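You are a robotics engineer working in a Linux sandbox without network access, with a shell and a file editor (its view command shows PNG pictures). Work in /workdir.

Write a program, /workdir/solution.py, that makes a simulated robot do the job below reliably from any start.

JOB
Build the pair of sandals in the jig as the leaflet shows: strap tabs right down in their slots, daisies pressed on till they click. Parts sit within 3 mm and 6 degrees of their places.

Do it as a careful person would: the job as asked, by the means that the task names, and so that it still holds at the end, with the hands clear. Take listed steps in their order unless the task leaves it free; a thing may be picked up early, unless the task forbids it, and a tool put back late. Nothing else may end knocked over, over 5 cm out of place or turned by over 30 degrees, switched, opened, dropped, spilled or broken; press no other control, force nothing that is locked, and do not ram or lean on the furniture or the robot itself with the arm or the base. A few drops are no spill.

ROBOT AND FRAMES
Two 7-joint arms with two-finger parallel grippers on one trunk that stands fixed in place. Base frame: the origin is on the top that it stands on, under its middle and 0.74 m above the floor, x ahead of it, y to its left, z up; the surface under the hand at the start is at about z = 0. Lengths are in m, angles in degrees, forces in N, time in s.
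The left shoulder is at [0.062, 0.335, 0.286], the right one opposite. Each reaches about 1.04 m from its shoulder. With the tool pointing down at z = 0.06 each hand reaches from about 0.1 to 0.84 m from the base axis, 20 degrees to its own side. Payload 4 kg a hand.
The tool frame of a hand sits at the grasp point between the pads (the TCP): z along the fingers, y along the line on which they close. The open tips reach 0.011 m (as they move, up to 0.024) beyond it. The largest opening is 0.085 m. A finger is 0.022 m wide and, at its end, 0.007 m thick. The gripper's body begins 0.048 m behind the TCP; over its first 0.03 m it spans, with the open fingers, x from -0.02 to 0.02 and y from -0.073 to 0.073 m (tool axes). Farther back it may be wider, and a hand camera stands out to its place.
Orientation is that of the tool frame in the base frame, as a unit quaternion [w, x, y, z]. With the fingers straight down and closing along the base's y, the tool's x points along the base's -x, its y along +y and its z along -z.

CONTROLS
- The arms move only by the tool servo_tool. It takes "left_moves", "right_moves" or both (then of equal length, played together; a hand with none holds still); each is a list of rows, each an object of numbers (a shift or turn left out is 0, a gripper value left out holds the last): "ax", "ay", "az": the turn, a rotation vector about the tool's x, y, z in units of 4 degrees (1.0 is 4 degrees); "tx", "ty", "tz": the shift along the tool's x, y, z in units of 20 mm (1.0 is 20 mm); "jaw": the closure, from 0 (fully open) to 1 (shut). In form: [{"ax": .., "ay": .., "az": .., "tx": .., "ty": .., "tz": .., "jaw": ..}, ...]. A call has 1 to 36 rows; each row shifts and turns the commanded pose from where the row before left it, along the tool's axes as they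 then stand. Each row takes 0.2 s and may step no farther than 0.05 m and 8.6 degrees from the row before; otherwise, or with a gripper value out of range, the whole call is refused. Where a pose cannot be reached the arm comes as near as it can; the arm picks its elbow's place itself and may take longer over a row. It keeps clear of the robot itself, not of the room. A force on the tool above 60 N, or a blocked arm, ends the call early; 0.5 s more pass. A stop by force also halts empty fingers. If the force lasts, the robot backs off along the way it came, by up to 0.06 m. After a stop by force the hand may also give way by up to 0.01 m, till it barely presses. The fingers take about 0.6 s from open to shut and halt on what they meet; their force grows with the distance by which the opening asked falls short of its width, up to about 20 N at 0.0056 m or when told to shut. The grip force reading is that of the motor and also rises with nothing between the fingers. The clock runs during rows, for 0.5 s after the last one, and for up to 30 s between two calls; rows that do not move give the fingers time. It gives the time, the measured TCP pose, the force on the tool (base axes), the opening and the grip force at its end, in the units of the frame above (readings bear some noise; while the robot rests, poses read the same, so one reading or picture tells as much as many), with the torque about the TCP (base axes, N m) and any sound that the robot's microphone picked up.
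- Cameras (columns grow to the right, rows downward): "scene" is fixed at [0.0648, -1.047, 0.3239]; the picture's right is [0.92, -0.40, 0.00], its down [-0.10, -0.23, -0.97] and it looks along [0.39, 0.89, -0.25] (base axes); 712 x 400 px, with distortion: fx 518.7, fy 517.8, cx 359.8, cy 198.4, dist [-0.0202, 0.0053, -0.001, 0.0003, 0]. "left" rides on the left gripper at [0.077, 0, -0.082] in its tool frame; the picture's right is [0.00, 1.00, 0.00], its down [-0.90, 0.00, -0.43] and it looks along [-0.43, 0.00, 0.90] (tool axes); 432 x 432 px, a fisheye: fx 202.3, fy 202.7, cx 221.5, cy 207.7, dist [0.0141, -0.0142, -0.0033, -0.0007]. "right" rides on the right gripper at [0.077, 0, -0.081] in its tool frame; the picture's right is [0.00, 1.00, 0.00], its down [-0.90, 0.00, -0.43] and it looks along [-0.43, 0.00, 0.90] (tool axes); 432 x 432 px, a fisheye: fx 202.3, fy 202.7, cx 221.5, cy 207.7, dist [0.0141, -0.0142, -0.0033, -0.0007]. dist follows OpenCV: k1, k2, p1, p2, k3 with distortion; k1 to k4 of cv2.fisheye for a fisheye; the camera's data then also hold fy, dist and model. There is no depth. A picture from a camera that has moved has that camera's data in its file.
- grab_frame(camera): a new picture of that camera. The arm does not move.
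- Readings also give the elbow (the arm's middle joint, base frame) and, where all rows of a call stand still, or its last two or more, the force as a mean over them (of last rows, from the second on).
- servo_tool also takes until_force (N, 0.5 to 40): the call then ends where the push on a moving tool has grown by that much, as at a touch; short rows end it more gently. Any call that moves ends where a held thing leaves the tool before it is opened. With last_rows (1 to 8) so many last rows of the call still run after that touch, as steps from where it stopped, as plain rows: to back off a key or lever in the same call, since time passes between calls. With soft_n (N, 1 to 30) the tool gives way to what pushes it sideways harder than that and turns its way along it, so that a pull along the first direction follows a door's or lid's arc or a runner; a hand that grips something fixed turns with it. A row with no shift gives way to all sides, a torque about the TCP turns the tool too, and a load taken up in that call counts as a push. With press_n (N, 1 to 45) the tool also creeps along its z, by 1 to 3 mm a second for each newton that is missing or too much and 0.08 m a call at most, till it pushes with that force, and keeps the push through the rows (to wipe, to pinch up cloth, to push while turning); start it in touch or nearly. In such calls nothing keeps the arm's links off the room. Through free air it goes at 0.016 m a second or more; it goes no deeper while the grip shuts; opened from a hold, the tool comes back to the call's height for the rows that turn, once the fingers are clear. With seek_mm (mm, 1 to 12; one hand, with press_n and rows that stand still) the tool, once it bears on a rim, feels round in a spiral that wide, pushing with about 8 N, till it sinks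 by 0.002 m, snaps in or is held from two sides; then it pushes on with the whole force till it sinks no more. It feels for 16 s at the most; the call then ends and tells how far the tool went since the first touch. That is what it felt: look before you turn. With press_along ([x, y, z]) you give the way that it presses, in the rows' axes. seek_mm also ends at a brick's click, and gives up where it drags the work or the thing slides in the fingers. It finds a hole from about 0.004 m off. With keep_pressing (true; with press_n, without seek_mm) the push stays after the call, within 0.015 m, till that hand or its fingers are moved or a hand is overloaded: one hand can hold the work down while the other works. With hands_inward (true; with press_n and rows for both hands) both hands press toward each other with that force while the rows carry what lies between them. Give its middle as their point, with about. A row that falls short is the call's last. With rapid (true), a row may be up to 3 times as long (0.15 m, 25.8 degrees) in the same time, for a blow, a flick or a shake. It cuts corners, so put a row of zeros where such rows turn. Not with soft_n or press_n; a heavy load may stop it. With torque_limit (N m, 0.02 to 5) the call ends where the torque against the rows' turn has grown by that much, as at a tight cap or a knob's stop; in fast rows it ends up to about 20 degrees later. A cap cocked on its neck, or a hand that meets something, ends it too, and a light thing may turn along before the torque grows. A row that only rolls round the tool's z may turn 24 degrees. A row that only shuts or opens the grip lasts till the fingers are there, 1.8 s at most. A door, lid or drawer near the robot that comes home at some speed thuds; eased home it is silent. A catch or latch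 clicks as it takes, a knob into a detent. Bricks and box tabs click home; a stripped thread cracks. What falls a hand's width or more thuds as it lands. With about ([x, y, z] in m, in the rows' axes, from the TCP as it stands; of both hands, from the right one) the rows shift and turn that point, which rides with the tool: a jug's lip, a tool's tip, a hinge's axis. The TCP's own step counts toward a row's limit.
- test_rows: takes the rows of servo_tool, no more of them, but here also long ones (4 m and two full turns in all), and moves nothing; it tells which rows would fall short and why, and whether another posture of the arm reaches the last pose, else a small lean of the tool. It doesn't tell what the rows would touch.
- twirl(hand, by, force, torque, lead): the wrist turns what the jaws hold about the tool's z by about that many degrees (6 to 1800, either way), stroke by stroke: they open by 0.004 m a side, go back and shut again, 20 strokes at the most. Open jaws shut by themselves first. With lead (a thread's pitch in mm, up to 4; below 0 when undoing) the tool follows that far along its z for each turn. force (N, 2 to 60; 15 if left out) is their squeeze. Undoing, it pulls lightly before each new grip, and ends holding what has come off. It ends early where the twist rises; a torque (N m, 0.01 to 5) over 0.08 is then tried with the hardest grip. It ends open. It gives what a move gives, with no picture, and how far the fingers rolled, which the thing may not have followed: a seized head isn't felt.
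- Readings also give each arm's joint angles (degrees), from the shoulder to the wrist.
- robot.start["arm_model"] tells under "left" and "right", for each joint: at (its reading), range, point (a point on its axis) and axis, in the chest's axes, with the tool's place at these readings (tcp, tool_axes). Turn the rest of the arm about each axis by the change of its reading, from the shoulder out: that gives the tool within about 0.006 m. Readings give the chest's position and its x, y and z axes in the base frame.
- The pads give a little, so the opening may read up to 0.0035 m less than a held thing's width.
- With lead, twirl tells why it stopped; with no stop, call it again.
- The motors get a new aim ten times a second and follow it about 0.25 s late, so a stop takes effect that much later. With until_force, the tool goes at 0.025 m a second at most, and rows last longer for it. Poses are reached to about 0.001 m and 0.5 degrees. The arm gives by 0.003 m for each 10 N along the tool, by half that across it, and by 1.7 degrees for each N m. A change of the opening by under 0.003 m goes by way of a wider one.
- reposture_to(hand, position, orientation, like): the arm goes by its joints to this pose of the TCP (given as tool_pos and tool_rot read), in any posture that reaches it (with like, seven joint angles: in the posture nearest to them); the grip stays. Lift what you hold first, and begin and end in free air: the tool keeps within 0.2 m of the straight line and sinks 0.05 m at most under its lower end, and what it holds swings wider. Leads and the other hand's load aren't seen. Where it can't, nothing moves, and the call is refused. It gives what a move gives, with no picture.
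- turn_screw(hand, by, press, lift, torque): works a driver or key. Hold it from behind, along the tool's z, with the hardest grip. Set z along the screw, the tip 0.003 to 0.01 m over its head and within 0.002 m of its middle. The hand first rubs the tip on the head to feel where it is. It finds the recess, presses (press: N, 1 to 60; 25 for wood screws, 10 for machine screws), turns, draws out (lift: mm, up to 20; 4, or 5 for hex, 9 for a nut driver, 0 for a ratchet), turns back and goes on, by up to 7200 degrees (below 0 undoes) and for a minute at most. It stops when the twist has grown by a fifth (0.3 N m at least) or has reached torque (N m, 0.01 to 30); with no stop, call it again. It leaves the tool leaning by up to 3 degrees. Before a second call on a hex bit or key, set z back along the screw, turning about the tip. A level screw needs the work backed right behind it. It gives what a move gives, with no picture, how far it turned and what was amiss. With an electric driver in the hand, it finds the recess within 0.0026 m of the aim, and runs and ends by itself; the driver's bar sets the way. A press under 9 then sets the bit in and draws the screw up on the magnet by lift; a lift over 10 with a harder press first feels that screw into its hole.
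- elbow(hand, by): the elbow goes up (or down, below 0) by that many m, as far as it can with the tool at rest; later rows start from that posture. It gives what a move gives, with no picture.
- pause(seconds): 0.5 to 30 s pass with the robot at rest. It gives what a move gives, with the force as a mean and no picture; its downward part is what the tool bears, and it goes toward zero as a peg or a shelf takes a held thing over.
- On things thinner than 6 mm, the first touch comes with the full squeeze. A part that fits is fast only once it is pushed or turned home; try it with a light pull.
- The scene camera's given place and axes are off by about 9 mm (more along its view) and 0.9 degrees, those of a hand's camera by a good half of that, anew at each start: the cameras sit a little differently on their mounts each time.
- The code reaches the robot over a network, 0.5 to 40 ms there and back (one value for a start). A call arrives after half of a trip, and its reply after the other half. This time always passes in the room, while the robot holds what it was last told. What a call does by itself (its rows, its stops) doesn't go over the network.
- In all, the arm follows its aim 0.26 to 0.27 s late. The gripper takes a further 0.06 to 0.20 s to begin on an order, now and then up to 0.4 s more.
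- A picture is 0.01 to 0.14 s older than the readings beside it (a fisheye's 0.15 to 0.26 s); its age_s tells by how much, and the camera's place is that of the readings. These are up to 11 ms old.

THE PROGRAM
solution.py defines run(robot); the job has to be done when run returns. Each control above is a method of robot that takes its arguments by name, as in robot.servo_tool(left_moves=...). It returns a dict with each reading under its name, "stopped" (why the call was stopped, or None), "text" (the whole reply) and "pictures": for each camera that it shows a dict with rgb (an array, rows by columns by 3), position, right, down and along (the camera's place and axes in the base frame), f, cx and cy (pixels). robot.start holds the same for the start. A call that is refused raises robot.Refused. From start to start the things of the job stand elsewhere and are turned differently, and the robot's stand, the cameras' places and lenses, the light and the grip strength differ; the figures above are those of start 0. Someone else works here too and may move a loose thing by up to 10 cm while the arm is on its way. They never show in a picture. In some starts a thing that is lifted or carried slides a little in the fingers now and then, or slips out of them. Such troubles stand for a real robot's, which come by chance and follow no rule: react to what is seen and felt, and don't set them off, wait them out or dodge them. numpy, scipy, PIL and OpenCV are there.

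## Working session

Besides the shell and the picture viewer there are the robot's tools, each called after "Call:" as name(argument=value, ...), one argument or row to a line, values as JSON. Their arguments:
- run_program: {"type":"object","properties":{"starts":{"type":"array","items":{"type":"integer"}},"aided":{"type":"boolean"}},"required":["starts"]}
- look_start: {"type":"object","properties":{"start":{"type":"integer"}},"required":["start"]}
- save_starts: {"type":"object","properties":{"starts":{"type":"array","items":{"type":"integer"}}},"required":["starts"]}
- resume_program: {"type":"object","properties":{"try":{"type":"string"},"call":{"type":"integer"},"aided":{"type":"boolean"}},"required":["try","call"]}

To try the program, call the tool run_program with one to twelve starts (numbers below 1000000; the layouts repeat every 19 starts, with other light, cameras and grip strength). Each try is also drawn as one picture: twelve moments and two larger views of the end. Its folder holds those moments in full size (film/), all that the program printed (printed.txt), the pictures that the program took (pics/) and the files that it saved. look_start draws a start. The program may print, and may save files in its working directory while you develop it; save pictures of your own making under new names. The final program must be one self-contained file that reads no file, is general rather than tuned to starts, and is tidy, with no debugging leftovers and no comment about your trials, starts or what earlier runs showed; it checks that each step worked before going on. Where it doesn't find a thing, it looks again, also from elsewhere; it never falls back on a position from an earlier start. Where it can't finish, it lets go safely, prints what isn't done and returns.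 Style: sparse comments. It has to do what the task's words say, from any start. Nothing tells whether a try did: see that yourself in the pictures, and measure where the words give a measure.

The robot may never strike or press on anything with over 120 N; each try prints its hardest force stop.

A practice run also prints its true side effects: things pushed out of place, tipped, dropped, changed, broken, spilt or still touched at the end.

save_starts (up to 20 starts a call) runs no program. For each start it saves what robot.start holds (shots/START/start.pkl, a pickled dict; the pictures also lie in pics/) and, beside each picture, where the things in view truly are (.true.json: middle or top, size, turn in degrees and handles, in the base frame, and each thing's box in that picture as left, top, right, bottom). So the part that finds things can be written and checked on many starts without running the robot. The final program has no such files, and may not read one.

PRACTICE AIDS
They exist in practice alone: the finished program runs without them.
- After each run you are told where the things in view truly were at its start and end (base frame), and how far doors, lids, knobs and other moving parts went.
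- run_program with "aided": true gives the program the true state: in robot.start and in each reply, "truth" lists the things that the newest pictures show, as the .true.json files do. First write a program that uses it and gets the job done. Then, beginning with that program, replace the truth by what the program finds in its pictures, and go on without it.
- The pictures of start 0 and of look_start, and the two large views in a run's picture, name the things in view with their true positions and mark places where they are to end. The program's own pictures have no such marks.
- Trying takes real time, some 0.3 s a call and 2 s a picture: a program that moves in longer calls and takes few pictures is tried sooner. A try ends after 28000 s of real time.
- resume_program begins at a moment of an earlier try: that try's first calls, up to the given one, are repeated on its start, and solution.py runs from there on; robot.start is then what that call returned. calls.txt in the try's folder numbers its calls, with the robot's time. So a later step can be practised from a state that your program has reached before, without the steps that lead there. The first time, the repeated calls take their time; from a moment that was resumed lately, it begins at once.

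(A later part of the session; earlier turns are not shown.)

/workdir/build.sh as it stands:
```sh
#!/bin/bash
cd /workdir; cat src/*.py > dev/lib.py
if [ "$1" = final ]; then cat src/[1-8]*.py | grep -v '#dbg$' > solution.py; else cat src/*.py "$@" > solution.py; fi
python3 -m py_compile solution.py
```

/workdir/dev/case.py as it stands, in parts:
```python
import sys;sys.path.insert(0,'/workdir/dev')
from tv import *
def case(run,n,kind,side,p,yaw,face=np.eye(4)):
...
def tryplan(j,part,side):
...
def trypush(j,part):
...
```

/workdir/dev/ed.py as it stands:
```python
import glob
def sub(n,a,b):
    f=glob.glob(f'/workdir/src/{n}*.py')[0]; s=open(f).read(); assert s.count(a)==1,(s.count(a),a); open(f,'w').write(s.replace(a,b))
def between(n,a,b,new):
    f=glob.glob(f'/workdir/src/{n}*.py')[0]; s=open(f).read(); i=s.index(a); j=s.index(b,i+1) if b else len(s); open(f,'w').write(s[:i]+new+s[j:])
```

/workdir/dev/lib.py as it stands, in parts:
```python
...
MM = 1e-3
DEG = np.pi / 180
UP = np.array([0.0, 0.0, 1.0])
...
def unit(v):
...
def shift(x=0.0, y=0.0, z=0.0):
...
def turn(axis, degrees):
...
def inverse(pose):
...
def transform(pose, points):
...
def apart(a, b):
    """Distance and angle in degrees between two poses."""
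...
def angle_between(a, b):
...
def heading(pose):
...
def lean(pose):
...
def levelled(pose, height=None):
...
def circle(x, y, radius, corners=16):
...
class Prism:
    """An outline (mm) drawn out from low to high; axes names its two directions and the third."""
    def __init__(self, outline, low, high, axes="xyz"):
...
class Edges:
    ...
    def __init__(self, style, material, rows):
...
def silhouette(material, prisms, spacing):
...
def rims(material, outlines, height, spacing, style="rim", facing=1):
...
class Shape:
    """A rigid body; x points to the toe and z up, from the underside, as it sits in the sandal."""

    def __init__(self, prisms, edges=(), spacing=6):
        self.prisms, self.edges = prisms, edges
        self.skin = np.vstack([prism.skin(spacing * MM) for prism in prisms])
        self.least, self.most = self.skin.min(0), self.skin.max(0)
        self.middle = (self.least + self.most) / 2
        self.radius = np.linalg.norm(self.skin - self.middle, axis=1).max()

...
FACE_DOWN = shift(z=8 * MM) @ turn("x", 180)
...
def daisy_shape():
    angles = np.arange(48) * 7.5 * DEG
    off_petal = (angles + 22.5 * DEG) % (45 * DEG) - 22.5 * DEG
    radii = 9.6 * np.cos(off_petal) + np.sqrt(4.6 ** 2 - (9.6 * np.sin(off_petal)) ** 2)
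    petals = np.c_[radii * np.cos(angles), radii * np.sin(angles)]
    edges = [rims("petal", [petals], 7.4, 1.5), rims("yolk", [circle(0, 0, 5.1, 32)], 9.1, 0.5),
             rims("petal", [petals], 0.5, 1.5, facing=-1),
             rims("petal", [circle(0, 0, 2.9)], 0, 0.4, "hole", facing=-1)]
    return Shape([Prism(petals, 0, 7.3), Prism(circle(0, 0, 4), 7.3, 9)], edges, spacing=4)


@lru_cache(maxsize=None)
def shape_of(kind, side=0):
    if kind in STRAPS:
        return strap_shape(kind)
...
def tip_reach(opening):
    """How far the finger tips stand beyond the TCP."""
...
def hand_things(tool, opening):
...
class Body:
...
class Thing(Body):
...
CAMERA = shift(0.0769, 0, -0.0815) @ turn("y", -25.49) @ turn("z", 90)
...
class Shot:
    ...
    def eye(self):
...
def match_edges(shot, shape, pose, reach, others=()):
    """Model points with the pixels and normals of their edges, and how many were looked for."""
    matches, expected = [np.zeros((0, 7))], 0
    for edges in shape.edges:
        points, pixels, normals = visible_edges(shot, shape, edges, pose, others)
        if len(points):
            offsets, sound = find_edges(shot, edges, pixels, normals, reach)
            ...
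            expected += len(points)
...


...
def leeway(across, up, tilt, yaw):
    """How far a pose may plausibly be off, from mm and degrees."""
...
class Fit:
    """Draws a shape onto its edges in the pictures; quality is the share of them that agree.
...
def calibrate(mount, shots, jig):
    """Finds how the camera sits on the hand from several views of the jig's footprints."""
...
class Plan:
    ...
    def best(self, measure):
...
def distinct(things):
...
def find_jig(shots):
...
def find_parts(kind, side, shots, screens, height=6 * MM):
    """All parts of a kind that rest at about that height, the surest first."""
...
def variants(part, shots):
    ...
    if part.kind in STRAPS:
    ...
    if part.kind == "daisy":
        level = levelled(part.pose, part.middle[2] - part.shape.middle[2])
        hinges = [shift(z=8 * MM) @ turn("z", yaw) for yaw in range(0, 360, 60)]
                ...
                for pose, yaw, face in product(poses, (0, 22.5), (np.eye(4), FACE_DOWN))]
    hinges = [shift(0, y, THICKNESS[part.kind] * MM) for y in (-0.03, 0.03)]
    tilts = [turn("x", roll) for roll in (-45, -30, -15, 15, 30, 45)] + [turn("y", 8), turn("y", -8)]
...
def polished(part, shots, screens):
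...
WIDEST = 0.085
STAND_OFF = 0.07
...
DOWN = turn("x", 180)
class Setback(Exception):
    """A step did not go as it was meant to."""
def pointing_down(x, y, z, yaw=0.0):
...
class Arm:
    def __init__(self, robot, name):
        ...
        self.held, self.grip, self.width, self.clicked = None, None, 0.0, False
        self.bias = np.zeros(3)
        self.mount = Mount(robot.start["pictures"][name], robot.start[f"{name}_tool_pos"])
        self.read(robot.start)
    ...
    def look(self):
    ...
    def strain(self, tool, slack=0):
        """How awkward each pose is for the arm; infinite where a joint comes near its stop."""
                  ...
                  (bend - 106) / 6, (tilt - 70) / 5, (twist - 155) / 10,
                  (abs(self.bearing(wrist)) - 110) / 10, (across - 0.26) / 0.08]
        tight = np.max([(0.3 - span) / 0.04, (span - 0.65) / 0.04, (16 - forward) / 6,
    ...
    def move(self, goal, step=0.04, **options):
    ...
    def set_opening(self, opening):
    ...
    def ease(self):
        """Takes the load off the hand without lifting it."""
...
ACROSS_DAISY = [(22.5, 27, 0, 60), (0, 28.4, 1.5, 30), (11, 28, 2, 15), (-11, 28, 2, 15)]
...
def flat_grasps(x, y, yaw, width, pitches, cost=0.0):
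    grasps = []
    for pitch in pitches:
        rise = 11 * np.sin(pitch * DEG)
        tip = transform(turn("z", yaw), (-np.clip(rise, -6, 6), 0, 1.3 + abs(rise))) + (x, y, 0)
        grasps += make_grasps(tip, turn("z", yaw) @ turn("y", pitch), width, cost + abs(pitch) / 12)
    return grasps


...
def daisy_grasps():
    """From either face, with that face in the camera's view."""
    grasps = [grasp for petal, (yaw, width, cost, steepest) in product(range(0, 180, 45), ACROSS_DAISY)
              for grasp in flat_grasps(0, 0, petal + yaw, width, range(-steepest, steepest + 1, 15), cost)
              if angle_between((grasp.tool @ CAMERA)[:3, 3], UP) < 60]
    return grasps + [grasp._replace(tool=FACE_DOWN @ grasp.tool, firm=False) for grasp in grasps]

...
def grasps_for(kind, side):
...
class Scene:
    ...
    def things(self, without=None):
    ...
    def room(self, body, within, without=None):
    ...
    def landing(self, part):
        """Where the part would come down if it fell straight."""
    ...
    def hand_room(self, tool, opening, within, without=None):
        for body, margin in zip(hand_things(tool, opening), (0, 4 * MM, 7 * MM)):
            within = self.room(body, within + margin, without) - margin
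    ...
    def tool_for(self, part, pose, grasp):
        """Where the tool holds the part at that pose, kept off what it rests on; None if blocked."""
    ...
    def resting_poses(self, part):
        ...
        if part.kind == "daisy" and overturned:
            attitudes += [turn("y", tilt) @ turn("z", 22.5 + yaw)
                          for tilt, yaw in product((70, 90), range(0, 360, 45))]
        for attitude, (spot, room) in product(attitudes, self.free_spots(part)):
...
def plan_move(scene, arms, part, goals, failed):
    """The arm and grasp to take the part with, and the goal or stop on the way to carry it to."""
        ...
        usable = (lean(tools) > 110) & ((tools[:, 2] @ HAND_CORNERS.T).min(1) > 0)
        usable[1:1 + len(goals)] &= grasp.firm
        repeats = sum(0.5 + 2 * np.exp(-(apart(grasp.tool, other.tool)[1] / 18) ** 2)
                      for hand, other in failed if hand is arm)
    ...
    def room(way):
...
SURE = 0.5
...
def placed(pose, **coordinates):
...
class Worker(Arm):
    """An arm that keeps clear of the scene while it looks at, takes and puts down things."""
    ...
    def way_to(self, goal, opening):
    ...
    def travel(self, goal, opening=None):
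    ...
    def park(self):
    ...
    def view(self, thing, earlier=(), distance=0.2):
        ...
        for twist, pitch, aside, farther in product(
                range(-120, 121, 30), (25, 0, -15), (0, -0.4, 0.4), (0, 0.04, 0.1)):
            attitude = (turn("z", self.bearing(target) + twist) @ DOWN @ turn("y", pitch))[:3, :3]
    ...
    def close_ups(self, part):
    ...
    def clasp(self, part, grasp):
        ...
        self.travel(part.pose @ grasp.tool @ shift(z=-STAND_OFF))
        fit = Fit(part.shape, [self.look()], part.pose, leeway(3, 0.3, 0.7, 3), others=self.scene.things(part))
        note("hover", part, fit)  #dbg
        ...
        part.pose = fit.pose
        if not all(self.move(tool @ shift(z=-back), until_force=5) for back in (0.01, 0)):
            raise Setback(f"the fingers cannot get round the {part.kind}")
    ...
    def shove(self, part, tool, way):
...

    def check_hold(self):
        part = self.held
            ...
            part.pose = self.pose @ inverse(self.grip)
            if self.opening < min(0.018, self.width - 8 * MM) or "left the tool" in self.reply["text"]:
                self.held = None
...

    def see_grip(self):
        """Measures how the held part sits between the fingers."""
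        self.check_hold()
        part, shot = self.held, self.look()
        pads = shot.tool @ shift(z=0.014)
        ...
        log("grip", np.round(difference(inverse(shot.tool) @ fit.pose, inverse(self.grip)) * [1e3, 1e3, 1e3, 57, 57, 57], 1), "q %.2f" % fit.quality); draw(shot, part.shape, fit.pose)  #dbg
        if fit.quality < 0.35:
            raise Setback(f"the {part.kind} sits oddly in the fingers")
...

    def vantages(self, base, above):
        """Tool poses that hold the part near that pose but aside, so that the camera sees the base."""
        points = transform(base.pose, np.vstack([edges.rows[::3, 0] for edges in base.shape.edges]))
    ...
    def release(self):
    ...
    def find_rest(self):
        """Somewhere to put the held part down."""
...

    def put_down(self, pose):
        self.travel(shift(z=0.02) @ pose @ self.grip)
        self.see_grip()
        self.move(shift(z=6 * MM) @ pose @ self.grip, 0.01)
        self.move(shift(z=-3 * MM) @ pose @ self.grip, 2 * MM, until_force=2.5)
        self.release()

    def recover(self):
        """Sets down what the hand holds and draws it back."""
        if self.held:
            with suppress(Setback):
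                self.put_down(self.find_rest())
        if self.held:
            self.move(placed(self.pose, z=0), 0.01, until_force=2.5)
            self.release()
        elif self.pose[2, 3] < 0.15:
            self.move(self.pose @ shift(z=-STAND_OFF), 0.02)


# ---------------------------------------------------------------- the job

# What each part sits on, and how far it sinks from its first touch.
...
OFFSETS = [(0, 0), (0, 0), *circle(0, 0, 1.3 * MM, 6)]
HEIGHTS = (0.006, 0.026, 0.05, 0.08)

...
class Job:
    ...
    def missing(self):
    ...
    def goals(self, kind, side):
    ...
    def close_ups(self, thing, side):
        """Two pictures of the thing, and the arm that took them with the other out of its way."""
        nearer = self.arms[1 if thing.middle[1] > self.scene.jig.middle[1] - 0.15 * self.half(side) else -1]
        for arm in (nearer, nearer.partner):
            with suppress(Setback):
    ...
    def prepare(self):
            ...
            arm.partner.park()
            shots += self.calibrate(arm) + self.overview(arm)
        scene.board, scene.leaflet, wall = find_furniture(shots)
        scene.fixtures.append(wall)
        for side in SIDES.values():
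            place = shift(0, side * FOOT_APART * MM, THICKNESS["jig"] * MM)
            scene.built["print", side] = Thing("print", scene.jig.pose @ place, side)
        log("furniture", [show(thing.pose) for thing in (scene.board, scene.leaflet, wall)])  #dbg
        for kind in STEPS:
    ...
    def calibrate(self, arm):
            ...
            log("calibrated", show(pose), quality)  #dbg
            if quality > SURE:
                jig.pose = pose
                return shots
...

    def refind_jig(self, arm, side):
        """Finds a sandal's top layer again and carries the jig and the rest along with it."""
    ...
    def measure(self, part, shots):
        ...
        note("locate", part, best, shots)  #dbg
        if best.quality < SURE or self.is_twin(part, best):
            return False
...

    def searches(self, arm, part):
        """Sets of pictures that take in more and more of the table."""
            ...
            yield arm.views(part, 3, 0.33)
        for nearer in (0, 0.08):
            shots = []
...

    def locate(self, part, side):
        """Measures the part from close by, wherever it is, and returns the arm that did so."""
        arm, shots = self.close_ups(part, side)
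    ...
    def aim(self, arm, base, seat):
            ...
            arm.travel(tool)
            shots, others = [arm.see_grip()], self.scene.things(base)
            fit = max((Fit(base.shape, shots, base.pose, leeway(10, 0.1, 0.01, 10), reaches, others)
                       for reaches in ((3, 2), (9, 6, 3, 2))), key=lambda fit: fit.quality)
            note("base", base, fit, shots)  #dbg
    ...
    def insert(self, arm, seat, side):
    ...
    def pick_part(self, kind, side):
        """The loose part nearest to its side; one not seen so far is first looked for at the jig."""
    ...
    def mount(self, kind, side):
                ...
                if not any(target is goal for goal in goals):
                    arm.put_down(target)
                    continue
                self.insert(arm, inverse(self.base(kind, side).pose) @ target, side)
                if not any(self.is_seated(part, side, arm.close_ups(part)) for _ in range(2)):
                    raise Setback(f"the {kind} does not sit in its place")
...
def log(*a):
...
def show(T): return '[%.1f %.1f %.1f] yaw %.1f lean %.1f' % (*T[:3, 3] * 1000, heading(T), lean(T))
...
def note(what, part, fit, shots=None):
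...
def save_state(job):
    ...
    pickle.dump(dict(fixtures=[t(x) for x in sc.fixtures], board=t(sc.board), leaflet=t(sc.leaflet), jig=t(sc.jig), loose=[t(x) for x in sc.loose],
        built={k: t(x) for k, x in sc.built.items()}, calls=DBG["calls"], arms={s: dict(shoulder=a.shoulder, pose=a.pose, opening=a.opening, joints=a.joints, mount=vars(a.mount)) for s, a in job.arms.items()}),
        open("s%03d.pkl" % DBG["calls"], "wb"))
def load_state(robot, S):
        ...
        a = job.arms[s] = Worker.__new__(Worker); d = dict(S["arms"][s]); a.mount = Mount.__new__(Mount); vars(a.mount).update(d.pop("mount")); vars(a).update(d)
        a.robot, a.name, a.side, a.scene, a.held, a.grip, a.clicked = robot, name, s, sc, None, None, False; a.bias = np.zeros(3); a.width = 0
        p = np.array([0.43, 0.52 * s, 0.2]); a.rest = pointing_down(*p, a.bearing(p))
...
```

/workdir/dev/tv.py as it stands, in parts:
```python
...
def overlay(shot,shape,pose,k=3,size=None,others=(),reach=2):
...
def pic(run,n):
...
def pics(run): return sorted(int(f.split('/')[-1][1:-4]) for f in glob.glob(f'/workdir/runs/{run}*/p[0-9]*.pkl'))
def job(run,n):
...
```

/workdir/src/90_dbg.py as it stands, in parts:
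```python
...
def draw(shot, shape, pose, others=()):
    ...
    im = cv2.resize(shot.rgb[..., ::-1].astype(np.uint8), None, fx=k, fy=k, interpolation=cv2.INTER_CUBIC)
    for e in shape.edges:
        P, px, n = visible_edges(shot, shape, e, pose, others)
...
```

View /workdir/v/a.png

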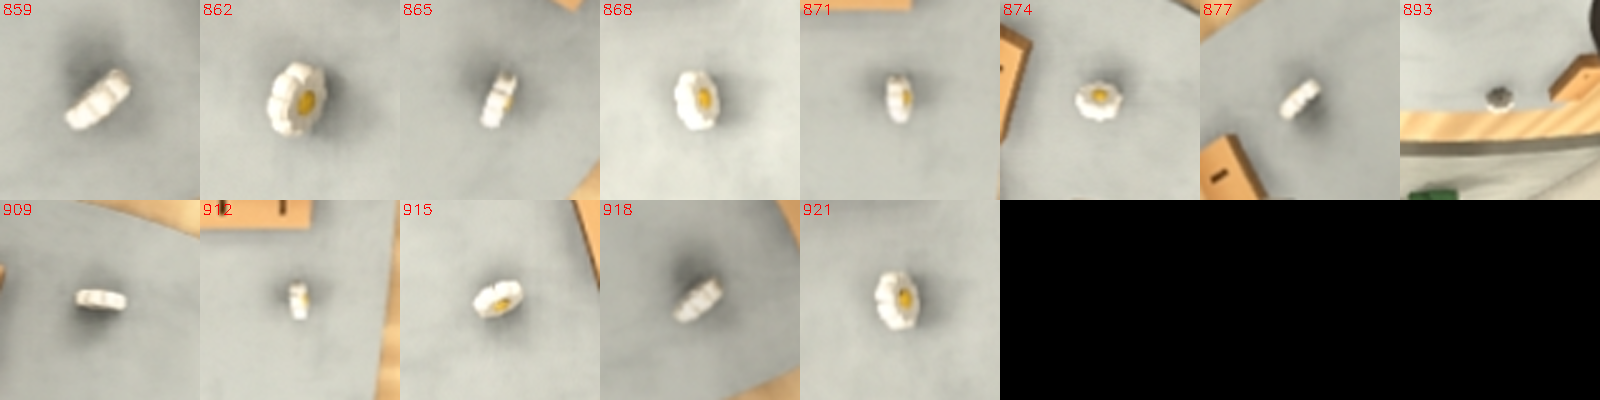

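```bash
cd /workdir && cp -r src /tmp/src_026 && cat > /tmp/e.py <<'E'
import sys;sys.path.insert(0,'/workdir/dev')
from ed import *
# daisy on edge
sub('10','''    def __init__(self, prisms, edges=(), spacing=6):
        self.prisms, self.edges = prisms, edges
''','''    def __init__(self, prisms, edges=(), edges_on_end=(), spacing=6):
        self.prisms, self.edges, self.edges_on_end = prisms, edges, edges_on_end or edges
''')
between('10','''    edges = [rims("petal", [petals], 7.4''','''

@lru_cache''','''    disc = Prism(petals, 0, 7.3)
    heart = [rims("yolk", [circle(0, 0, 5.1, 32)], 9.1, 0.5),
             rims("petal", [circle(0, 0, 2.9)], 0, 0.4, "hole", facing=-1)]
    faces = [rims("petal", [petals], 7.4, 1.5), rims("petal", [petals], 0.5, 1.5, facing=-1)]
    return Shape([disc, Prism(circle(0, 0, 4), 7.3, 9)], heart + faces,
                 heart + [silhouette("petal", [disc], 0.7)], spacing=4)
''')
sub('20','''    for edges in shape.edges:
        points, pixels''','''    for edges in shape.edges_on_end if 60 < lean(pose) < 120 else shape.edges:
        points, pixels''')
between('30','''        level = levelled(part.pose, part.middle[2]''','''    hinges = [shift(0, y''','''        poses = [shift(*part.middle) @ turn("z", yaw) @ turn("x", tilt) @ shift(*-part.shape.middle)
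                 for tilt, step, end in ((0, 60, 60), (30, 60, 360), (90, 30, 180))
                 for yaw in range(0, end, step)]
        return [pose @ turn("z", yaw) @ face
                for pose, yaw, face in product([part.pose] + poses, (0, 22.5), (np.eye(4), FACE_DOWN))]
''')
# plausibility
between('70','''        if best.quality < SURE or self.is_twin''','''    def searches(''','''        if best.quality < SURE or not self.is_plausible(part, best, 6 * MM if best.quality < 0.75 else 0.05):
            return False
        part.pose, part.quality = best.pose, best.quality
        return True

    def is_plausible(self, part, sighting, tolerance):
        """Whether what was seen rests on something and is not the part's twin."""
        scene = copy(self.scene)
        scene.leaflet = None
        twins = [thing for thing in scene.things(part) if thing.kind == part.kind]
        return (abs(scene.room(sighting, 2 * tolerance, part)) < tolerance
                and all(np.linalg.norm(twin.middle - sighting.middle) > 0.018 for twin in twins))

    def sightings(self, part, shots):
        """Where else in the pictures the part may be, the likeliest first."""
        def likely(things, least):
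            return distinct(thing for thing in things
                            if thing.quality > least and self.is_plausible(part, thing, 0.018))

        screens = [self.scene.leaflet, *self.scene.built.values()]
        found = likely(chain(*(find_parts(part.kind, part.side, shots, screens, z) for z in HEIGHTS)), 0.1)
        found = likely((polished(thing, shots, screens) for thing in found[:4]), 0.3)
        log("sightings", [(show(thing.pose), "%.2f" % thing.quality) for thing in found])  #dbg
        return found[:2]

''')
between('70','''        for nearer in (0, 0.08):''','''
    def locate(''','''        yield self.overview()
        yield self.overview(nearer=0.08)
''')
# slips
between('60','''            if self.opening < min(0.018''','''
    def see_grip(''','''            lost = self.opening < self.width - 8 * MM and (self.opening < 0.018 or self.force[2] > 4)
            if lost or "left the tool" in self.reply["text"]:
                self.held = None
                part.pose, part.quality = self.scene.landing(part), 0
                self.set_opening(self.width + 8 * MM)
                raise Setback(f"the {part.kind} slipped out of the fingers")
''')
sub('60','''    def see_grip(self):
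        """Measures how the held part sits between the fingers."""
        self.check_hold()
''','''    def see_grip(self, needed=True):
        """Measures how the held part sits between the fingers."""
        self.check_hold()
        if self.dazzled:
            return
''')
between('60','''        if fit.quality < 0.35:''','''
    def vantages(''','''        if fit.quality > 0.35:
            part.pose, self.grip = fit.pose, inverse(fit.pose) @ shot.tool
        elif needed:
            raise Setback(f"the {part.kind} sits oddly in the fingers")
''')
sub('70','''            shots, others = [arm.see_grip()], self.scene.things(base)
''','''            arm.see_grip()
            shots, others = [arm.shot], self.scene.things(base)
''')
between('60','''    def put_down(''',None,'''    def put_down(self, pose):
        self.travel(shift(z=0.025) @ pose @ self.grip)
        self.see_grip(needed=False)
        if self.move(shift(z=6 * MM) @ pose @ self.grip, 0.01, until_force=4):
            self.move(shift(z=-3 * MM) @ pose @ self.grip, 2 * MM, until_force=2.5)
        self.release()

    def recover(self):
        """Sets down what the hand holds and draws it back."""
        if self.held:
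            with suppress(Setback):
                self.ease()
                self.move(shift(z=0.04) @ self.pose, 0.01)
                self.check_hold()
                self.put_down(self.find_rest())
        if self.held:
            self.move(placed(self.pose, z=0), 0.01, until_force=2.5)
            self.release()
        elif self.pose[2, 3] < 0.15:
            self.move(self.pose @ shift(z=-STAND_OFF), 0.02)
''')
sub('50','''(0, 4 * MM, 7 * MM)):''','''(0, 2.5 * MM, 7 * MM)):''')
sub('50','''    grasps = [grasp for petal, (yaw, width, cost, steepest) in product(range(0, 180, 45), ACROSS_DAISY)
              for grasp in flat_grasps(0, 0, petal + yaw, width, range(-steepest, steepest + 1, 15), cost)
              if angle_between((grasp.tool @ CAMERA)[:3, 3], UP) < 60]
''','''    grasps = []
    for petal, (yaw, width, cost, steepest) in product(range(0, 180, 45), ACROSS_DAISY):
        grasps += flat_grasps(0, 0, petal + yaw, width, range(-steepest, steepest + 1, 15), cost)
        grasps += [grasp._replace(tool=grasp.tool @ shift(x * MM), opening=(width + 6) * MM, firm=False)
                   for grasp in flat_grasps(0, 0, petal + yaw, width, [0], 6)[::2] for x in (0, 4, -4)]
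    grasps = [grasp for grasp in grasps if angle_between((grasp.tool @ CAMERA)[:3, 3], UP) < 60]
''')
# dazzled camera
sub('40','''        self.bias = np.zeros(3)
''','''        self.bias, self.dazzled = np.zeros(3), False
''')
sub('50','''&= grasp.firm
''','''&= grasp.firm and not arm.dazzled
''')
between('60','''        fit = Fit(part.shape, [self.look()], part.pose, leeway(3, 0.3''','''        if not all(self.move(''','''        tool = self.scene.tool_for(part, part.pose, grasp)
        if not self.dazzled:
            others = self.scene.things(part)
            fit = Fit(part.shape, [self.look()], part.pose, leeway(3, 0.3, 0.7, 3), others=others)
            note("hover", part, fit)  #dbg
            if fit.quality < 0.65 * part.quality or apart(fit.pose, part.pose)[0] > 5 * MM:
                raise Setback(f"the {part.kind} is no longer where it was")
            part.pose, tool = fit.pose, fit.pose @ inverse(part.pose) @ tool
''')
sub('60','(25, 0, -15), (0, -0.4, 0.4)','(50, 25, 0, -15), (0, -0.4, 0.4)')
sub('70','''        for arm in (nearer, nearer.partner):''','''        for arm in sorted((nearer, nearer.partner), key=lambda arm: arm.dazzled):''')
sub('70','''            shots += self.calibrate(arm) + self.overview(arm)
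''','''            shots += self.calibrate(arm)
            if arm.dazzled:
                shots = [shot for shot in shots if shot.mount is not arm.mount]
        if not shots:
            raise Setback("neither hand's camera gives a usable picture")
        shots += self.overview()
''')
between('70','''            if quality > SURE:
                jig.pose = pose''','''    def refind_jig(''','''            arm.dazzled = arm.mount.grey.mean() > max(GLARING, arm.partner.mount.grey.mean())
            if quality > SURE or arm.dazzled:
                jig.pose = pose if quality > SURE else jig.pose
                return shots
            arm.mount.error = np.eye(4)
            jig.pose = max(jig, find_jig(shots), key=lambda thing: thing.quality).pose
        arm.dazzled = True
        return shots

    def overview(self, nearer=0.0):
        """Pictures of the whole table: each hand takes its half, and a dazzled hand's half too."""
        shots = []
        for arm in (arm for arm in reversed(self.arms.values()) if not arm.dazzled):
            middle = self.scene.jig.pose[1, 3] * arm.side - 2 * nearer
            places = [(0.42, middle + 0.52, 0.25, -75, 0), (0.52, middle + 0.36, 0.31, 0, 0),
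                      (0.42, middle + 0.22, 0.25, 75, 0)]
            if arm.partner.dazzled:
                places += [(0.44, -0.05, 0.22, -45, 20), (0.36, -0.24, 0.2, -80, 40), (0.5, -0.24, 0.2, -45, 40)]
            arm.partner.park()
            for x, y, z, yaw, pitch in reversed(places):
                tool = pointing_down(x - nearer, y * arm.side, z, yaw * arm.side) @ turn("y", pitch)
                with suppress(Setback):
                    arm.travel(tool, WIDEST)
                shots.append(arm.look())
        return shots

''')
sub('70','''HEIGHTS = (''','''# A camera that shows the board brighter than this is dazzled; its hand only fetches for the other.
GLARING = np.log(236)
HEIGHTS = (''')
sub('90','a.width = 0','a.width = 0; a.dazzled = d.get("dazzled", False)')
sub('90','joints=a.joints,','joints=a.joints, dazzled=a.dazzled,')
E
python3 /tmp/e.py && ./build.sh && cat > /tmp/t.py <<'E'
import sys;sys.path.insert(0,'/workdir/dev')
from case import *
for a in (('026_start146',862,'daisy',-1,(434,-536,18),0),('026_start146',868,'daisy',-1,(434,-536,18),0),('026_start146',921,'daisy',-1,(434,-536,18),0),('026_start146',1041,'daisy',-1,(434,-536,18),0),
          ('026_start146',672,'daisy',1,(429,29,17),0),('026_start151',784,'daisy',-1,(435,-346,18),0),('026_start146',959,'daisy',-1,(565,-50,23),0),('026_start142',1070,'daisy',-1,(378,-105,22),0)):
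    j,part,shots=case(*a)
    if a[1] in (862,672,1070):
        if tryplan(j,part,a[3]) is None: trypush(j,part)
for v in ((871,874,877),(865,868),(909,912,915)):
    j=job('026_start146',862); j.sightings(j.pick_part('daisy',-1),[pic('026_start146',n) for n in v])
E
python3 /tmp/t.py; cat dev/mc2.py
```

```text
locate daisy [432.8 -532.0 23.2] yaw 33.1 lean 78.7 d [-1.2  4.   5.2 79.1 -4.8 27.5] q 0.72
True 12s
plan r79/49(3.4) r0/30(1.6) 15
   -> [353.1 -106.6 85.9] yaw 88.6 lean 0.0 1s
locate daisy [433.1 -531.8 23.8] yaw 39.5 lean 75.4 d [-0.9  4.2  5.8 75.7 -9.1 33.3] q 0.81
True 6s
locate daisy [432.9 -532.2 24.0] yaw 33.6 lean 76.7 d [-1.1  3.8  6.  77.2 -3.7 28.2] q 0.75
True 12s
locate daisy [433.6 -532.3 24.2] yaw 34.2 lean 75.2 d [-0.4  3.7  6.2 75.5 -7.  28.9] q 0.75
True 12s
locate daisy [433.0 26.3 23.3] yaw 31.3 lean 80.9 d [  4.   -2.7   6.3  80.6 -10.9  25.7] q 0.77
True 12s
plan r81/36(2.5) r0/45(4.2) 48
   -> [237.9 -105.9 85.9] yaw -135.3 lean 0.0 1s
locate daisy [436.2 -350.5 21.7] yaw -1.5 lean 72.3 d [  1.2  -4.5   3.7 -71.  -11.7  -1.3] q 0.43
False 12s
locate daisy [570.4 -49.0 26.9] yaw 73.8 lean 84.9 d [  5.4   1.    3.9 -50.3 -74.1  58.8] q 0.69
False 18s
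locate daisy [377.3 -104.5 31.7] yaw 125.5 lean 175.1 d [  -0.7    0.5    9.7 -175.7  -18.8    6.7] q 0.74
True 13s
   -> the hands cannot get at the daisy 45s
   -> the daisy cannot be pushed free 4s
sightings [('[433.6 -532.4 23.5] yaw 37.4 lean 79.4', '0.78'), ('[264.5 -114.5 53.2] yaw -71.8 lean 84.1', '0.60'), ('[290.0 -165.1 83.1] yaw 52.3 lean 84.4', '0.55')]
sightings [('[433.0 -531.8 23.9] yaw 33.9 lean 75.3', '0.82'), ('[93.6 -303.0 4.2] yaw 147.2 lean 67.6', '0.45'), ('[118.7 -312.0 26.9] yaw 96.9 lean 66.7', '0.43')]
sightings [('[432.8 -532.3 24.3] yaw 31.2 lean 77.0', '0.74'), ('[40.7 -269.1 82.7] yaw 116.7 lean 95.2', '0.55')]
import sys;sys.path.insert(0,'/workdir/dev')
from tv import *
rng=np.random.default_rng(int(sys.argv[1])); lib.log=lambda *a:None; n=0; T=[0,0,0,0]; t0=time.time()
def tier(arm,goal):
    for i,tr in enumerate([(arm.routes, 0.012), (arm.routes, 0.005), (arm.detours, 0.005)]):
        if next(arm.clear_ways(goal,arm.opening,*tr),None) is not None: return i
    return 3
for run in sys.argv[2:]:
    for f in sorted(glob.glob(f'/workdir/runs/{run}/s[0-9]*.pkl')):
        for rep in range(3):
            j=job(run,int(f[-7:-4])); sc=j.scene; kind,side=j.missing()[0]; part=j.pick_part(kind,side); p0=part.pose
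            if not part.quality: continue
            for _ in range(60 if rep else 0):
                a=rng.uniform(0,6.3); c=part.shape.middle
                R=turn('z',rng.uniform(0,360))@(turn('y',rng.choice([0,90,-90,180])) if kind in STRAPS else np.eye(4))
                part.pose=shift(*rng.uniform(.03,.1)*np.array([np.cos(a),np.sin(a)]))@shift(*transform(p0,c))@R@shift(*-c)
                P=transform(part.pose,part.shape.skin); on=(sc.board.outside(sc.board.local(P*[1,1,0]+[0,0,.004]))<0).any()
                part.pose=shift(z=.0092*on-P[:,2].min())@part.pose
                if sc.room(Body(part.shape,shift(z=.002)@part.pose),.002,part)>.001 and P[:,0].min()>.11: break
            else: part.pose=p0
            n+=1
            try: arm,grasp,target=plan_move(sc,list(j.arms.values()),part,j.goals(kind,side),[])
            except Setback:
                t=time.time()
                try: a,tool,way=plan_push(sc,list(j.arms.values()),part); r=(a.name,show(tool),way*1e3)
                except Setback: r='NOPUSH'
                print('NOPLAN',run,f[-7:-4],kind,side,show(part.pose),r,'%.0fs'%(time.time()-t),flush=True); continue
            arm.partner.pose=arm.partner.rest; arm.opening=grasp.opening
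            p=np.array([.42,np.clip(part.pose[1,3],arm.shoulder[1]-.3,arm.shoulder[1]+.3),.22]); arm.pose=pointing_down(*p,arm.bearing(p))
            t=time.time(); a=tier(arm,part.pose@grasp.tool@shift(z=-STAND_OFF))
            arm.pose=shift(z=.025)@part.pose@grasp.tool; arm.held=part; arm.grip=grasp.tool; arm.opening=grasp.width
            b=tier(arm,shift(z=.03)@target@grasp.tool); T[a]+=1; T[b]+=1
            if max(a,b)>1: print(a,b,run,f[-7:-4],kind,side,show(part.pose),arm.name,'tilt %.0f'%(180-lean(arm.pose)),show(target),'%.0fs'%(time.time()-t),flush=True)
print(n,T,time.time()-t0)
```

```bash
cd /workdir && cat > /tmp/e.py <<'E'
import sys;sys.path.insert(0,'/workdir/dev')
from ed import *
sub('30','''                 for tilt, step, end in ((0, 60, 60), (30, 60, 360), (90, 30, 180))
                 for yaw in range(0, end, step)]''','''                 for tilt, yaw in [(0, 0), *product((30, 78), range(0, 360, 45))]]''')
sub('70','''        if best.quality < SURE or not self.is_plausible(part, best, 6 * MM if best.quality < 0.75 else 0.05):
''','''        if (best.quality < (0.62 if part.kind == "daisy" else SURE)
                or not self.is_plausible(part, best, 6 * MM if best.quality < 0.8 else 0.05)):
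''')
E
python3 /tmp/e.py && ./build.sh && cat > /tmp/t.py <<'E'
import sys;sys.path.insert(0,'/workdir/dev')
from case import *
case('026_start151',784,'daisy',-1,(435,-346,18),0)
j,part,shots=case('026_start142',1070,'daisy',-1,(378,-105,22),0); sc=j.scene
print(transform(inverse(sc.jig.pose),part.middle)*1e3)
R=[]
for g in grasps_for('daisy',0):
    tool=part.pose@g.tool
    if lean(tool)>115:
        r=np.min([[sc.room(b,.01,part) for b in hand_things(shift(z=.002)@tool@shift(z=-back),g.opening)] for back in (0,.015)],0)*1e3
        R.append([min(r-(0,2.5,7)),*r,g.opening*1e3,heading(tool@DOWN),180-lean(tool)])
R=np.array(R); print(R[np.argsort(-R[:,0])[:8]])
# random daisies in the channel
rng=np.random.default_rng(0); G=grasps_for('daisy',0)
for x in range(-100,101,12):
    for _ in range(100):
        y=rng.uniform(-20,20); part.pose=sc.jig.pose@shift(x*MM,y*MM,.012)@turn('z',rng.uniform(0,45))
        if sc.room(Body(part.shape,shift(z=.001)@part.pose),.001,part)>0: break
    else: continue
    ok=any(sc.tool_for(part,part.pose,g) is not None for g in G if lean(part.pose@g.tool)>140)
    print(x,round(y),ok,end=' ; ',flush=True)
    if not ok: trypush(j,part)
E
python3 /tmp/t.py
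```

```text
locate daisy [436.4 -350.4 21.7] yaw -140.4 lean 71.8 d [   1.4   -4.4    3.7  -17.5  -88.2 -116.8] q 0.43
False 13s
locate daisy [377.3 -104.5 31.7] yaw 125.5 lean 175.1 d [  -0.7    0.5    9.7 -175.7  -18.8    6.7] q 0.74
True 13s
[38.32  5.31 17.97]
[[   0.04    0.04    5.23   10.     46.     90.6    17.42]
 [   0.04    0.04    5.23   10.     46.    -89.4    17.42]
 [  -0.3    -0.3     3.21   10.     36.    -89.4    17.42]
 [  -0.35   -0.35    3.21   10.     36.     90.6    17.42]
 [  -0.82   -0.82    5.32   10.     34.     91.19    4.86]
 [  -0.86    1.17    1.64   10.     33.     79.69    4.86]
 [  -0.86    1.22    1.64   10.     33.   -100.31    4.86]
 [  -0.88   -0.88    5.32   10.     34.    -88.81    4.86]]
-100 5 True ; -88 -18 True ; -76 4 True ; -64 2 True ; -52 13 True ; -40 14 True ; -28 9 True ; -16 15 False ;    -> the daisy cannot be pushed free 4s
-4 -8 False ;    push right [366.2 -109.6 47.7] yaw 0.0 lean 180.0 [-80.    -0.27   0.  ] 1s
8 7 True ; 20 5 False ;    -> the daisy cannot be pushed free 4s
32 1 False ;    -> the daisy cannot be pushed free 3s
44 -1 False ;    -> the daisy cannot be pushed free 2s
80 1 False ;    -> the daisy cannot be pushed free 10s
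92 -1 False ;    -> the daisy cannot be pushed free 9s
```

```bash
cd /workdir && sed -i 's/    for e in shape.edges:/    for e in shape.edges_on_end if 60<lean(pose)<120 else shape.edges:/' dev/tv.py src/90_dbg.py && ./build.sh && cat > /tmp/t.py <<'E'
import sys;sys.path.insert(0,'/workdir/dev')
from case import *
j=job('026_start151',784); shots=[pic('026_start151',n) for n in pics('026_start151') if 778<n<=788]
t=polished(Thing('daisy',shift(.435,-.348,.018)),shots[:2],[]); print(show(t.pose),t.quality)
cv2.imwrite('/workdir/v/a.png',np.hstack([overlay(s,t.shape,t.pose,6,(400,400)) for s in shots]))
j=job('026_start142',1070); part=j.pick_part('daisy',-1); sc=j.scene
rng=np.random.default_rng(0); G=grasps_for('daisy',0); R=[]
while len(R)<80:
    x,y=rng.uniform(-100,100),rng.uniform(-22,22); part.pose=sc.jig.pose@shift(x*MM,y*MM,.012)@turn('z',rng.uniform(0,45))
    if sc.room(Body(part.shape,shift(z=.001)@part.pose),.001,part)>0:
        R.append([any(sc.tool_for(part,part.pose,g) is not None for g in G if lean(part.pose@g.tool)>140 and g.cost<c) for c in (5.9,99)])
print(np.mean(R,0))
E
python3 /tmp/t.py
```

```text
[436.4 -350.4 21.6] yaw -139.4 lean 72.0 0.43180790062108904
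[0.61 0.7 ]
```

View /workdir/v/a.png

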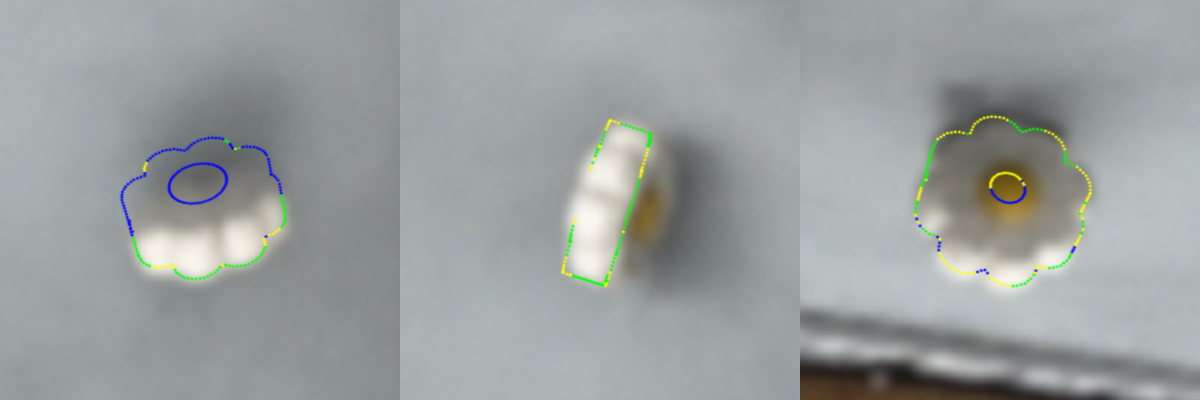

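```bash
cd /workdir && cat > /tmp/e.py <<'E'
import sys;sys.path.insert(0,'/workdir/dev')
from ed import *
between('50','''    grasps = []
    for petal, (yaw''','''    return grasps + [grasp._replace(tool=FACE''','''    grasps = [grasp for petal, (yaw, width, cost, steepest) in product(range(0, 180, 45), ACROSS_DAISY)
              for grasp in flat_grasps(0, 0, petal + yaw, width, range(-steepest, steepest + 1, 15), cost)
              if angle_between((grasp.tool @ CAMERA)[:3, 3], UP) < 60]
''')
sub('50','''            attitudes += [turn("y", tilt) @ turn("z", 22.5 + yaw)
                          for tilt, yaw in product((70, 90), range(0, 360, 45))]''','''            attitudes += [turn("y", 90) @ turn("z", 22.5 + yaw) for yaw in range(0, 360, 45)]''')
sub('60','''    def check_hold(self):''','''    def topple(self, daisy):
        """Pushes a daisy that stands on its edge over onto its back."""
        front = unit(daisy.pose[:3, 2] * (1, 1, 0))
        start = daisy.middle + 0.022 * front + (6 * MM + tip_reach(0)) * UP
        yaws = np.arctan2(front[1], front[0]) / DEG + np.arange(0, 360, 90)
        tool = min((pointing_down(*start, yaw) for yaw in yaws),
                   key=lambda tool: self.strain(tool) - self.room(tool, 0, 5 * MM) / MM)
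        self.shove(daisy, tool, -0.027 * front)

    def check_hold(self):''')
sub('70','''                    arm.put_down(target)
''','''                    arm.put_down(target)
                    if kind == "daisy" and 60 < lean(target) < 120:
                        arm.topple(part)
''')
E
python3 /tmp/e.py && ./build.sh && cat > dev/blind.py <<'E'
import sys;sys.path.insert(0,'/workdir/dev')
from tv import *
out=[]; lib.log=lambda *a:out.append(' '.join(map(str,a[1:-1]))) if a[0]=='plan' else None
def travel(self,goal,opening=None):
    if self.way_to(goal,WIDEST) is None: raise Setback('no way')
    self.pose=goal
class Sh:
    def __init__(s,t): s.eye=(t@CAMERA)[:3,3]
Worker.travel=travel; Worker.can_follow=lambda s,p:True; Worker.look=lambda s:Sh(s.pose)
blind=int(sys.argv[1])
for run in sys.argv[2:]:
    print(run,'L%d'%(int(run[9:])%19),end=': ')
    for f in sorted(glob.glob(f'/workdir/runs/{run}/s[0-9]*.pkl'))[:12]:
        j=job(run,int(f[-7:-4])); j.arms[blind].dazzled=True; kind,side=j.missing()[0]; part=j.pick_part(kind,side); a=j.arms[-blind]
        for b in j.arms.values(): b.pose=b.rest
        try:
            v=a.close_ups(part); d=[np.linalg.norm(s.eye-part.middle) for s in v]; ang=angle_between(v[0].eye-part.middle,v[1].eye-part.middle)
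            if ang<20: print('[%s%+d ang %.0f d %.2f]'%(kind[:4],side,ang,max(d)),end=' ')
        except Setback: print('[%s%+d NOVIEW %s]'%(kind[:4],side,show(part.pose)),end=' ')
        try: plan_move(j.scene,[a,a.partner],part,j.goals(kind,side),[]); print(len(out[-1].split())//2,end=' ')
        except Setback: print('[%s%+d NOPLAN]'%(kind[:4],side),end=' ')
    print(flush=True)
E
R="018_start95 018_start96 018_start97 018_start98 018_start80 023_start100 023_start101 023_start102 022_start84 022_start85"; R2="022_start86 022_start87 023_start107 023_start108 023_start109 022_start91 022_start92 023_start112 022_start94"
(timeout 560 python3 dev/blind.py 1 $R > /tmp/a.txt 2>&1 & timeout 560 python3 dev/blind.py 1 $R2 > /tmp/b.txt 2>&1; wait); cat /tmp/a.txt /tmp/b.txt
```

```text
018_start95 L0: 1 1 1 1 2 1 2 1 1 2 1 1 
018_start96 L1: [sole+1 NOPLAN] 1 1 1 [foot+1 NOVIEW [336.2 436.1 8.7] yaw 161.1 lean 0.2] 2 1 [toe +1 ang 0 d 0.27] 2 2 [inst+1 ang 12 d 0.27] 3 1 1 1 
018_start97 L2: 1 1 1 1 2 2 2 1 1 1 1 1 
018_start98 L3: 1 1 1 1 [foot+1 ang 0 d 0.31] 2 1 [toe +1 NOVIEW [506.4 392.5 4.9] yaw -3.5 lean 8.4] 2 1 1 2 1 1 
018_start80 L4: [sole+1 NOPLAN] 1 1 1 [foot+1 NOVIEW [369.7 474.1 7.3] yaw 58.3 lean 5.0] 2 1 [toe +1 NOVIEW [684.5 351.4 12.9] yaw 20.9 lean 90.1] 2 2 1 1 2 1 
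023_start100 L5: 1 1 1 1 2 1 2 1 1 1 1 1 
023_start101 L6: 1 1 1 [cork-1 NOPLAN] 1 1 1 1 1 1 1 1 
023_start102 L7: 1 1 1 1 2 1 2 1 1 1 1 1 
022_start84 L8: 1 1 1 1 2 1 1 4 2 2 1 1 
022_start85 L9: 1 1 1 1 2 1 1 1 2 2 1 1 
022_start86 L10: 1 1 1 1 1 1 3 2 1 1 1 1 
022_start87 L11: 1 1 1 1 1 1 1 1 1 1 1 1 
023_start107 L12: 1 1 1 1 [foot+1 ang 16 d 0.31] 2 1 2 3 1 
023_start108 L13: 1 1 1 1 2 1 1 2 1 1 1 1 
023_start109 L14: 1 1 1 1 2 1 1 2 1 1 1 1 
022_start91 L15: 2 1 1 1 [foot+1 NOVIEW [375.1 480.2 5.6] yaw 112.2 lean 3.6] 2 1 2 2 2 1 1 1 
022_start92 L16: 1 1 1 1 2 1 1 2 1 1 1 1 
023_start112 L17: 1 1 1 1 2 1 2 2 2 1 2 1 
022_start94 L18: 2 1 1 1 [foot+1 NOVIEW [335.0 453.2 6.2] yaw 142.2 lean 5.9] 2 1 [toe +1 NOVIEW [479.8 443.6 11.3] yaw 154.9 lean 56.3] 2 2 2 2 1 1 
```

```bash
cd /workdir && cat > /tmp/e.py <<'E'
import sys;sys.path.insert(0,'/workdir/dev')
from ed import *
sub('40','(across - 0.26) / 0.08]','(across - 0.32) / 0.04]')
sub('60','(0, 0.04, 0.1)):','(0, 0.04, 0.1, 0.16)):')
E
python3 /tmp/e.py && ./build.sh; (timeout 560 python3 dev/blind.py 1 018_start96 018_start98 018_start80 023_start101 022_start91 022_start94 > /tmp/a.txt 2>&1 & timeout 560 python3 dev/blind.py -1 018_start95 018_start97 023_start100 023_start101 022_start85 023_start107 023_start108 > /tmp/b.txt 2>&1; wait); cat /tmp/a.txt /tmp/b.txt; grep -A4 "===== cork -1" runs/023_start101/log.txt | cut -c1-150;  ./E 023_start101 120 175 | grep -E "locate|plan|==="
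```

```text
018_start96 L1: 1 1 1 1 [foot+1 ang 16 d 0.31] 2 1 [toe +1 ang 10 d 0.27] 2 2 3 1 1 1 
018_start98 L3: 1 1 1 1 [foot+1 ang 16 d 0.25] 2 1 2 1 1 2 1 1 
018_start80 L4: 1 1 1 1 [foot+1 ang 16 d 0.37] 2 1 2 2 1 1 2 1 
023_start101 L6: 1 1 1 [cork-1 NOPLAN] 1 1 1 1 1 1 1 1 
022_start91 L15: 1 1 1 1 [foot+1 ang 16 d 0.37] 2 1 2 2 2 1 1 1 
022_start94 L18: 1 1 1 1 [foot+1 ang 16 d 0.31] 2 1 2 2 2 2 1 1 
018_start95 L0: 1 1 1 [cork-1 NOVIEW [304.3 -553.2 9.4] yaw -9.0 lean 1.1] 2 1 2 2 2 1 [inst-1 NOVIEW [496.7 -498.7 14.9] yaw -161.5 lean 90.8] 2 1 1 
018_start97 L2: 1 1 1 [cork-1 NOVIEW [388.6 -569.7 7.0] yaw 16.7 lean 9.3] 2 1 2 1 2 1 [inst-1 ang 16 d 0.27] 2 1 2 
023_start100 L5: 1 2 1 [cork-1 NOVIEW [280.9 -624.7 6.6] yaw -163.5 lean 7.9] 2 1 [foot-1 ang 16 d 0.31] 2 1 [toe -1 ang 16 d 0.27] 2 1 [inst-1 NOVIEW [421.1 -538.3 8.2] yaw -26.4 lean 2.0] 2 1 1 
023_start101 L6: 1 2 1 [cork-1 NOPLAN] 1 [foot-1 NOVIEW [286.6 -517.2 7.8] yaw -20.4 lean 0.4] 2 1 [toe -1 ang 0 d 0.33] 2 1 [inst-1 NOVIEW [473.1 -589.8 7.9] yaw -18.5 lean 0.9] 2 1 1 
022_start85 L9: 1 1 1 [cork-1 NOVIEW [316.9 -596.9 6.2] yaw -13.1 lean 5.6] 2 1 [foot-1 ang 16 d 0.37] 2 1 1 2 2 1 [dais-1 NOVIEW [486.9 -559.7 9.2] yaw 34.2 lean 34.0] 2 
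023_start107 L12: 1 1 1 [cork-1 NOVIEW [404.9 -536.1 8.3] yaw -170.4 lean 0.3] 2 1 2 2 3 [inst+1 ang 0 d 0.33] 2 
023_start108 L13: 1 2 1 [cork-1 NOVIEW [254.6 -566.2 9.4] yaw 170.6 lean 0.6] 2 1 [foot-1 ang 16 d 0.31] 2 1 2 1 [inst-1 NOVIEW [475.2 -571.4 8.6] yaw -2.8 lean 2.7] 2 1 [dais-1 ang 0 d 0.33] 2 
 155   242 ===== cork -1
 157   247    . left 20  err 3.7 0.2 [431.4 522.7 197.9] F [-0.8 -0.6 -0.1] J [-19  22  12 102  -5  58   6] w 85.3 
 159   250    . right 11  err 4.1 0.4 [ 349.8 -208.5  124.8] F [0.2 0.  0.3] J [ 30  17  10 126  -5  37 -24] w 85.2 
 162   253    . right 11  err 2.5 0.3 [ 282.9 -158.9  112.6] F [-1.2 -0.6  0.5] J [ 31  16  -7 132   4  32  11] w 85.2 
 163   253 locate cork [333.2 -212.3 9.0] yaw 15.8 lean 6.1 d [-6.1 -2.6 -0.2  1.2 -5.9 15.7] q 0.02
 126   204 locate cork [310.4 -29.1 8.8] yaw -176.9 lean 0.2 q 0.86
 126   204 plan l0/0(0.0) l0/0(0.9) 2
 155   242 ===== cork -1
 163   253 locate cork [333.2 -212.3 9.0] yaw 15.8 lean 6.1 q 0.02
```

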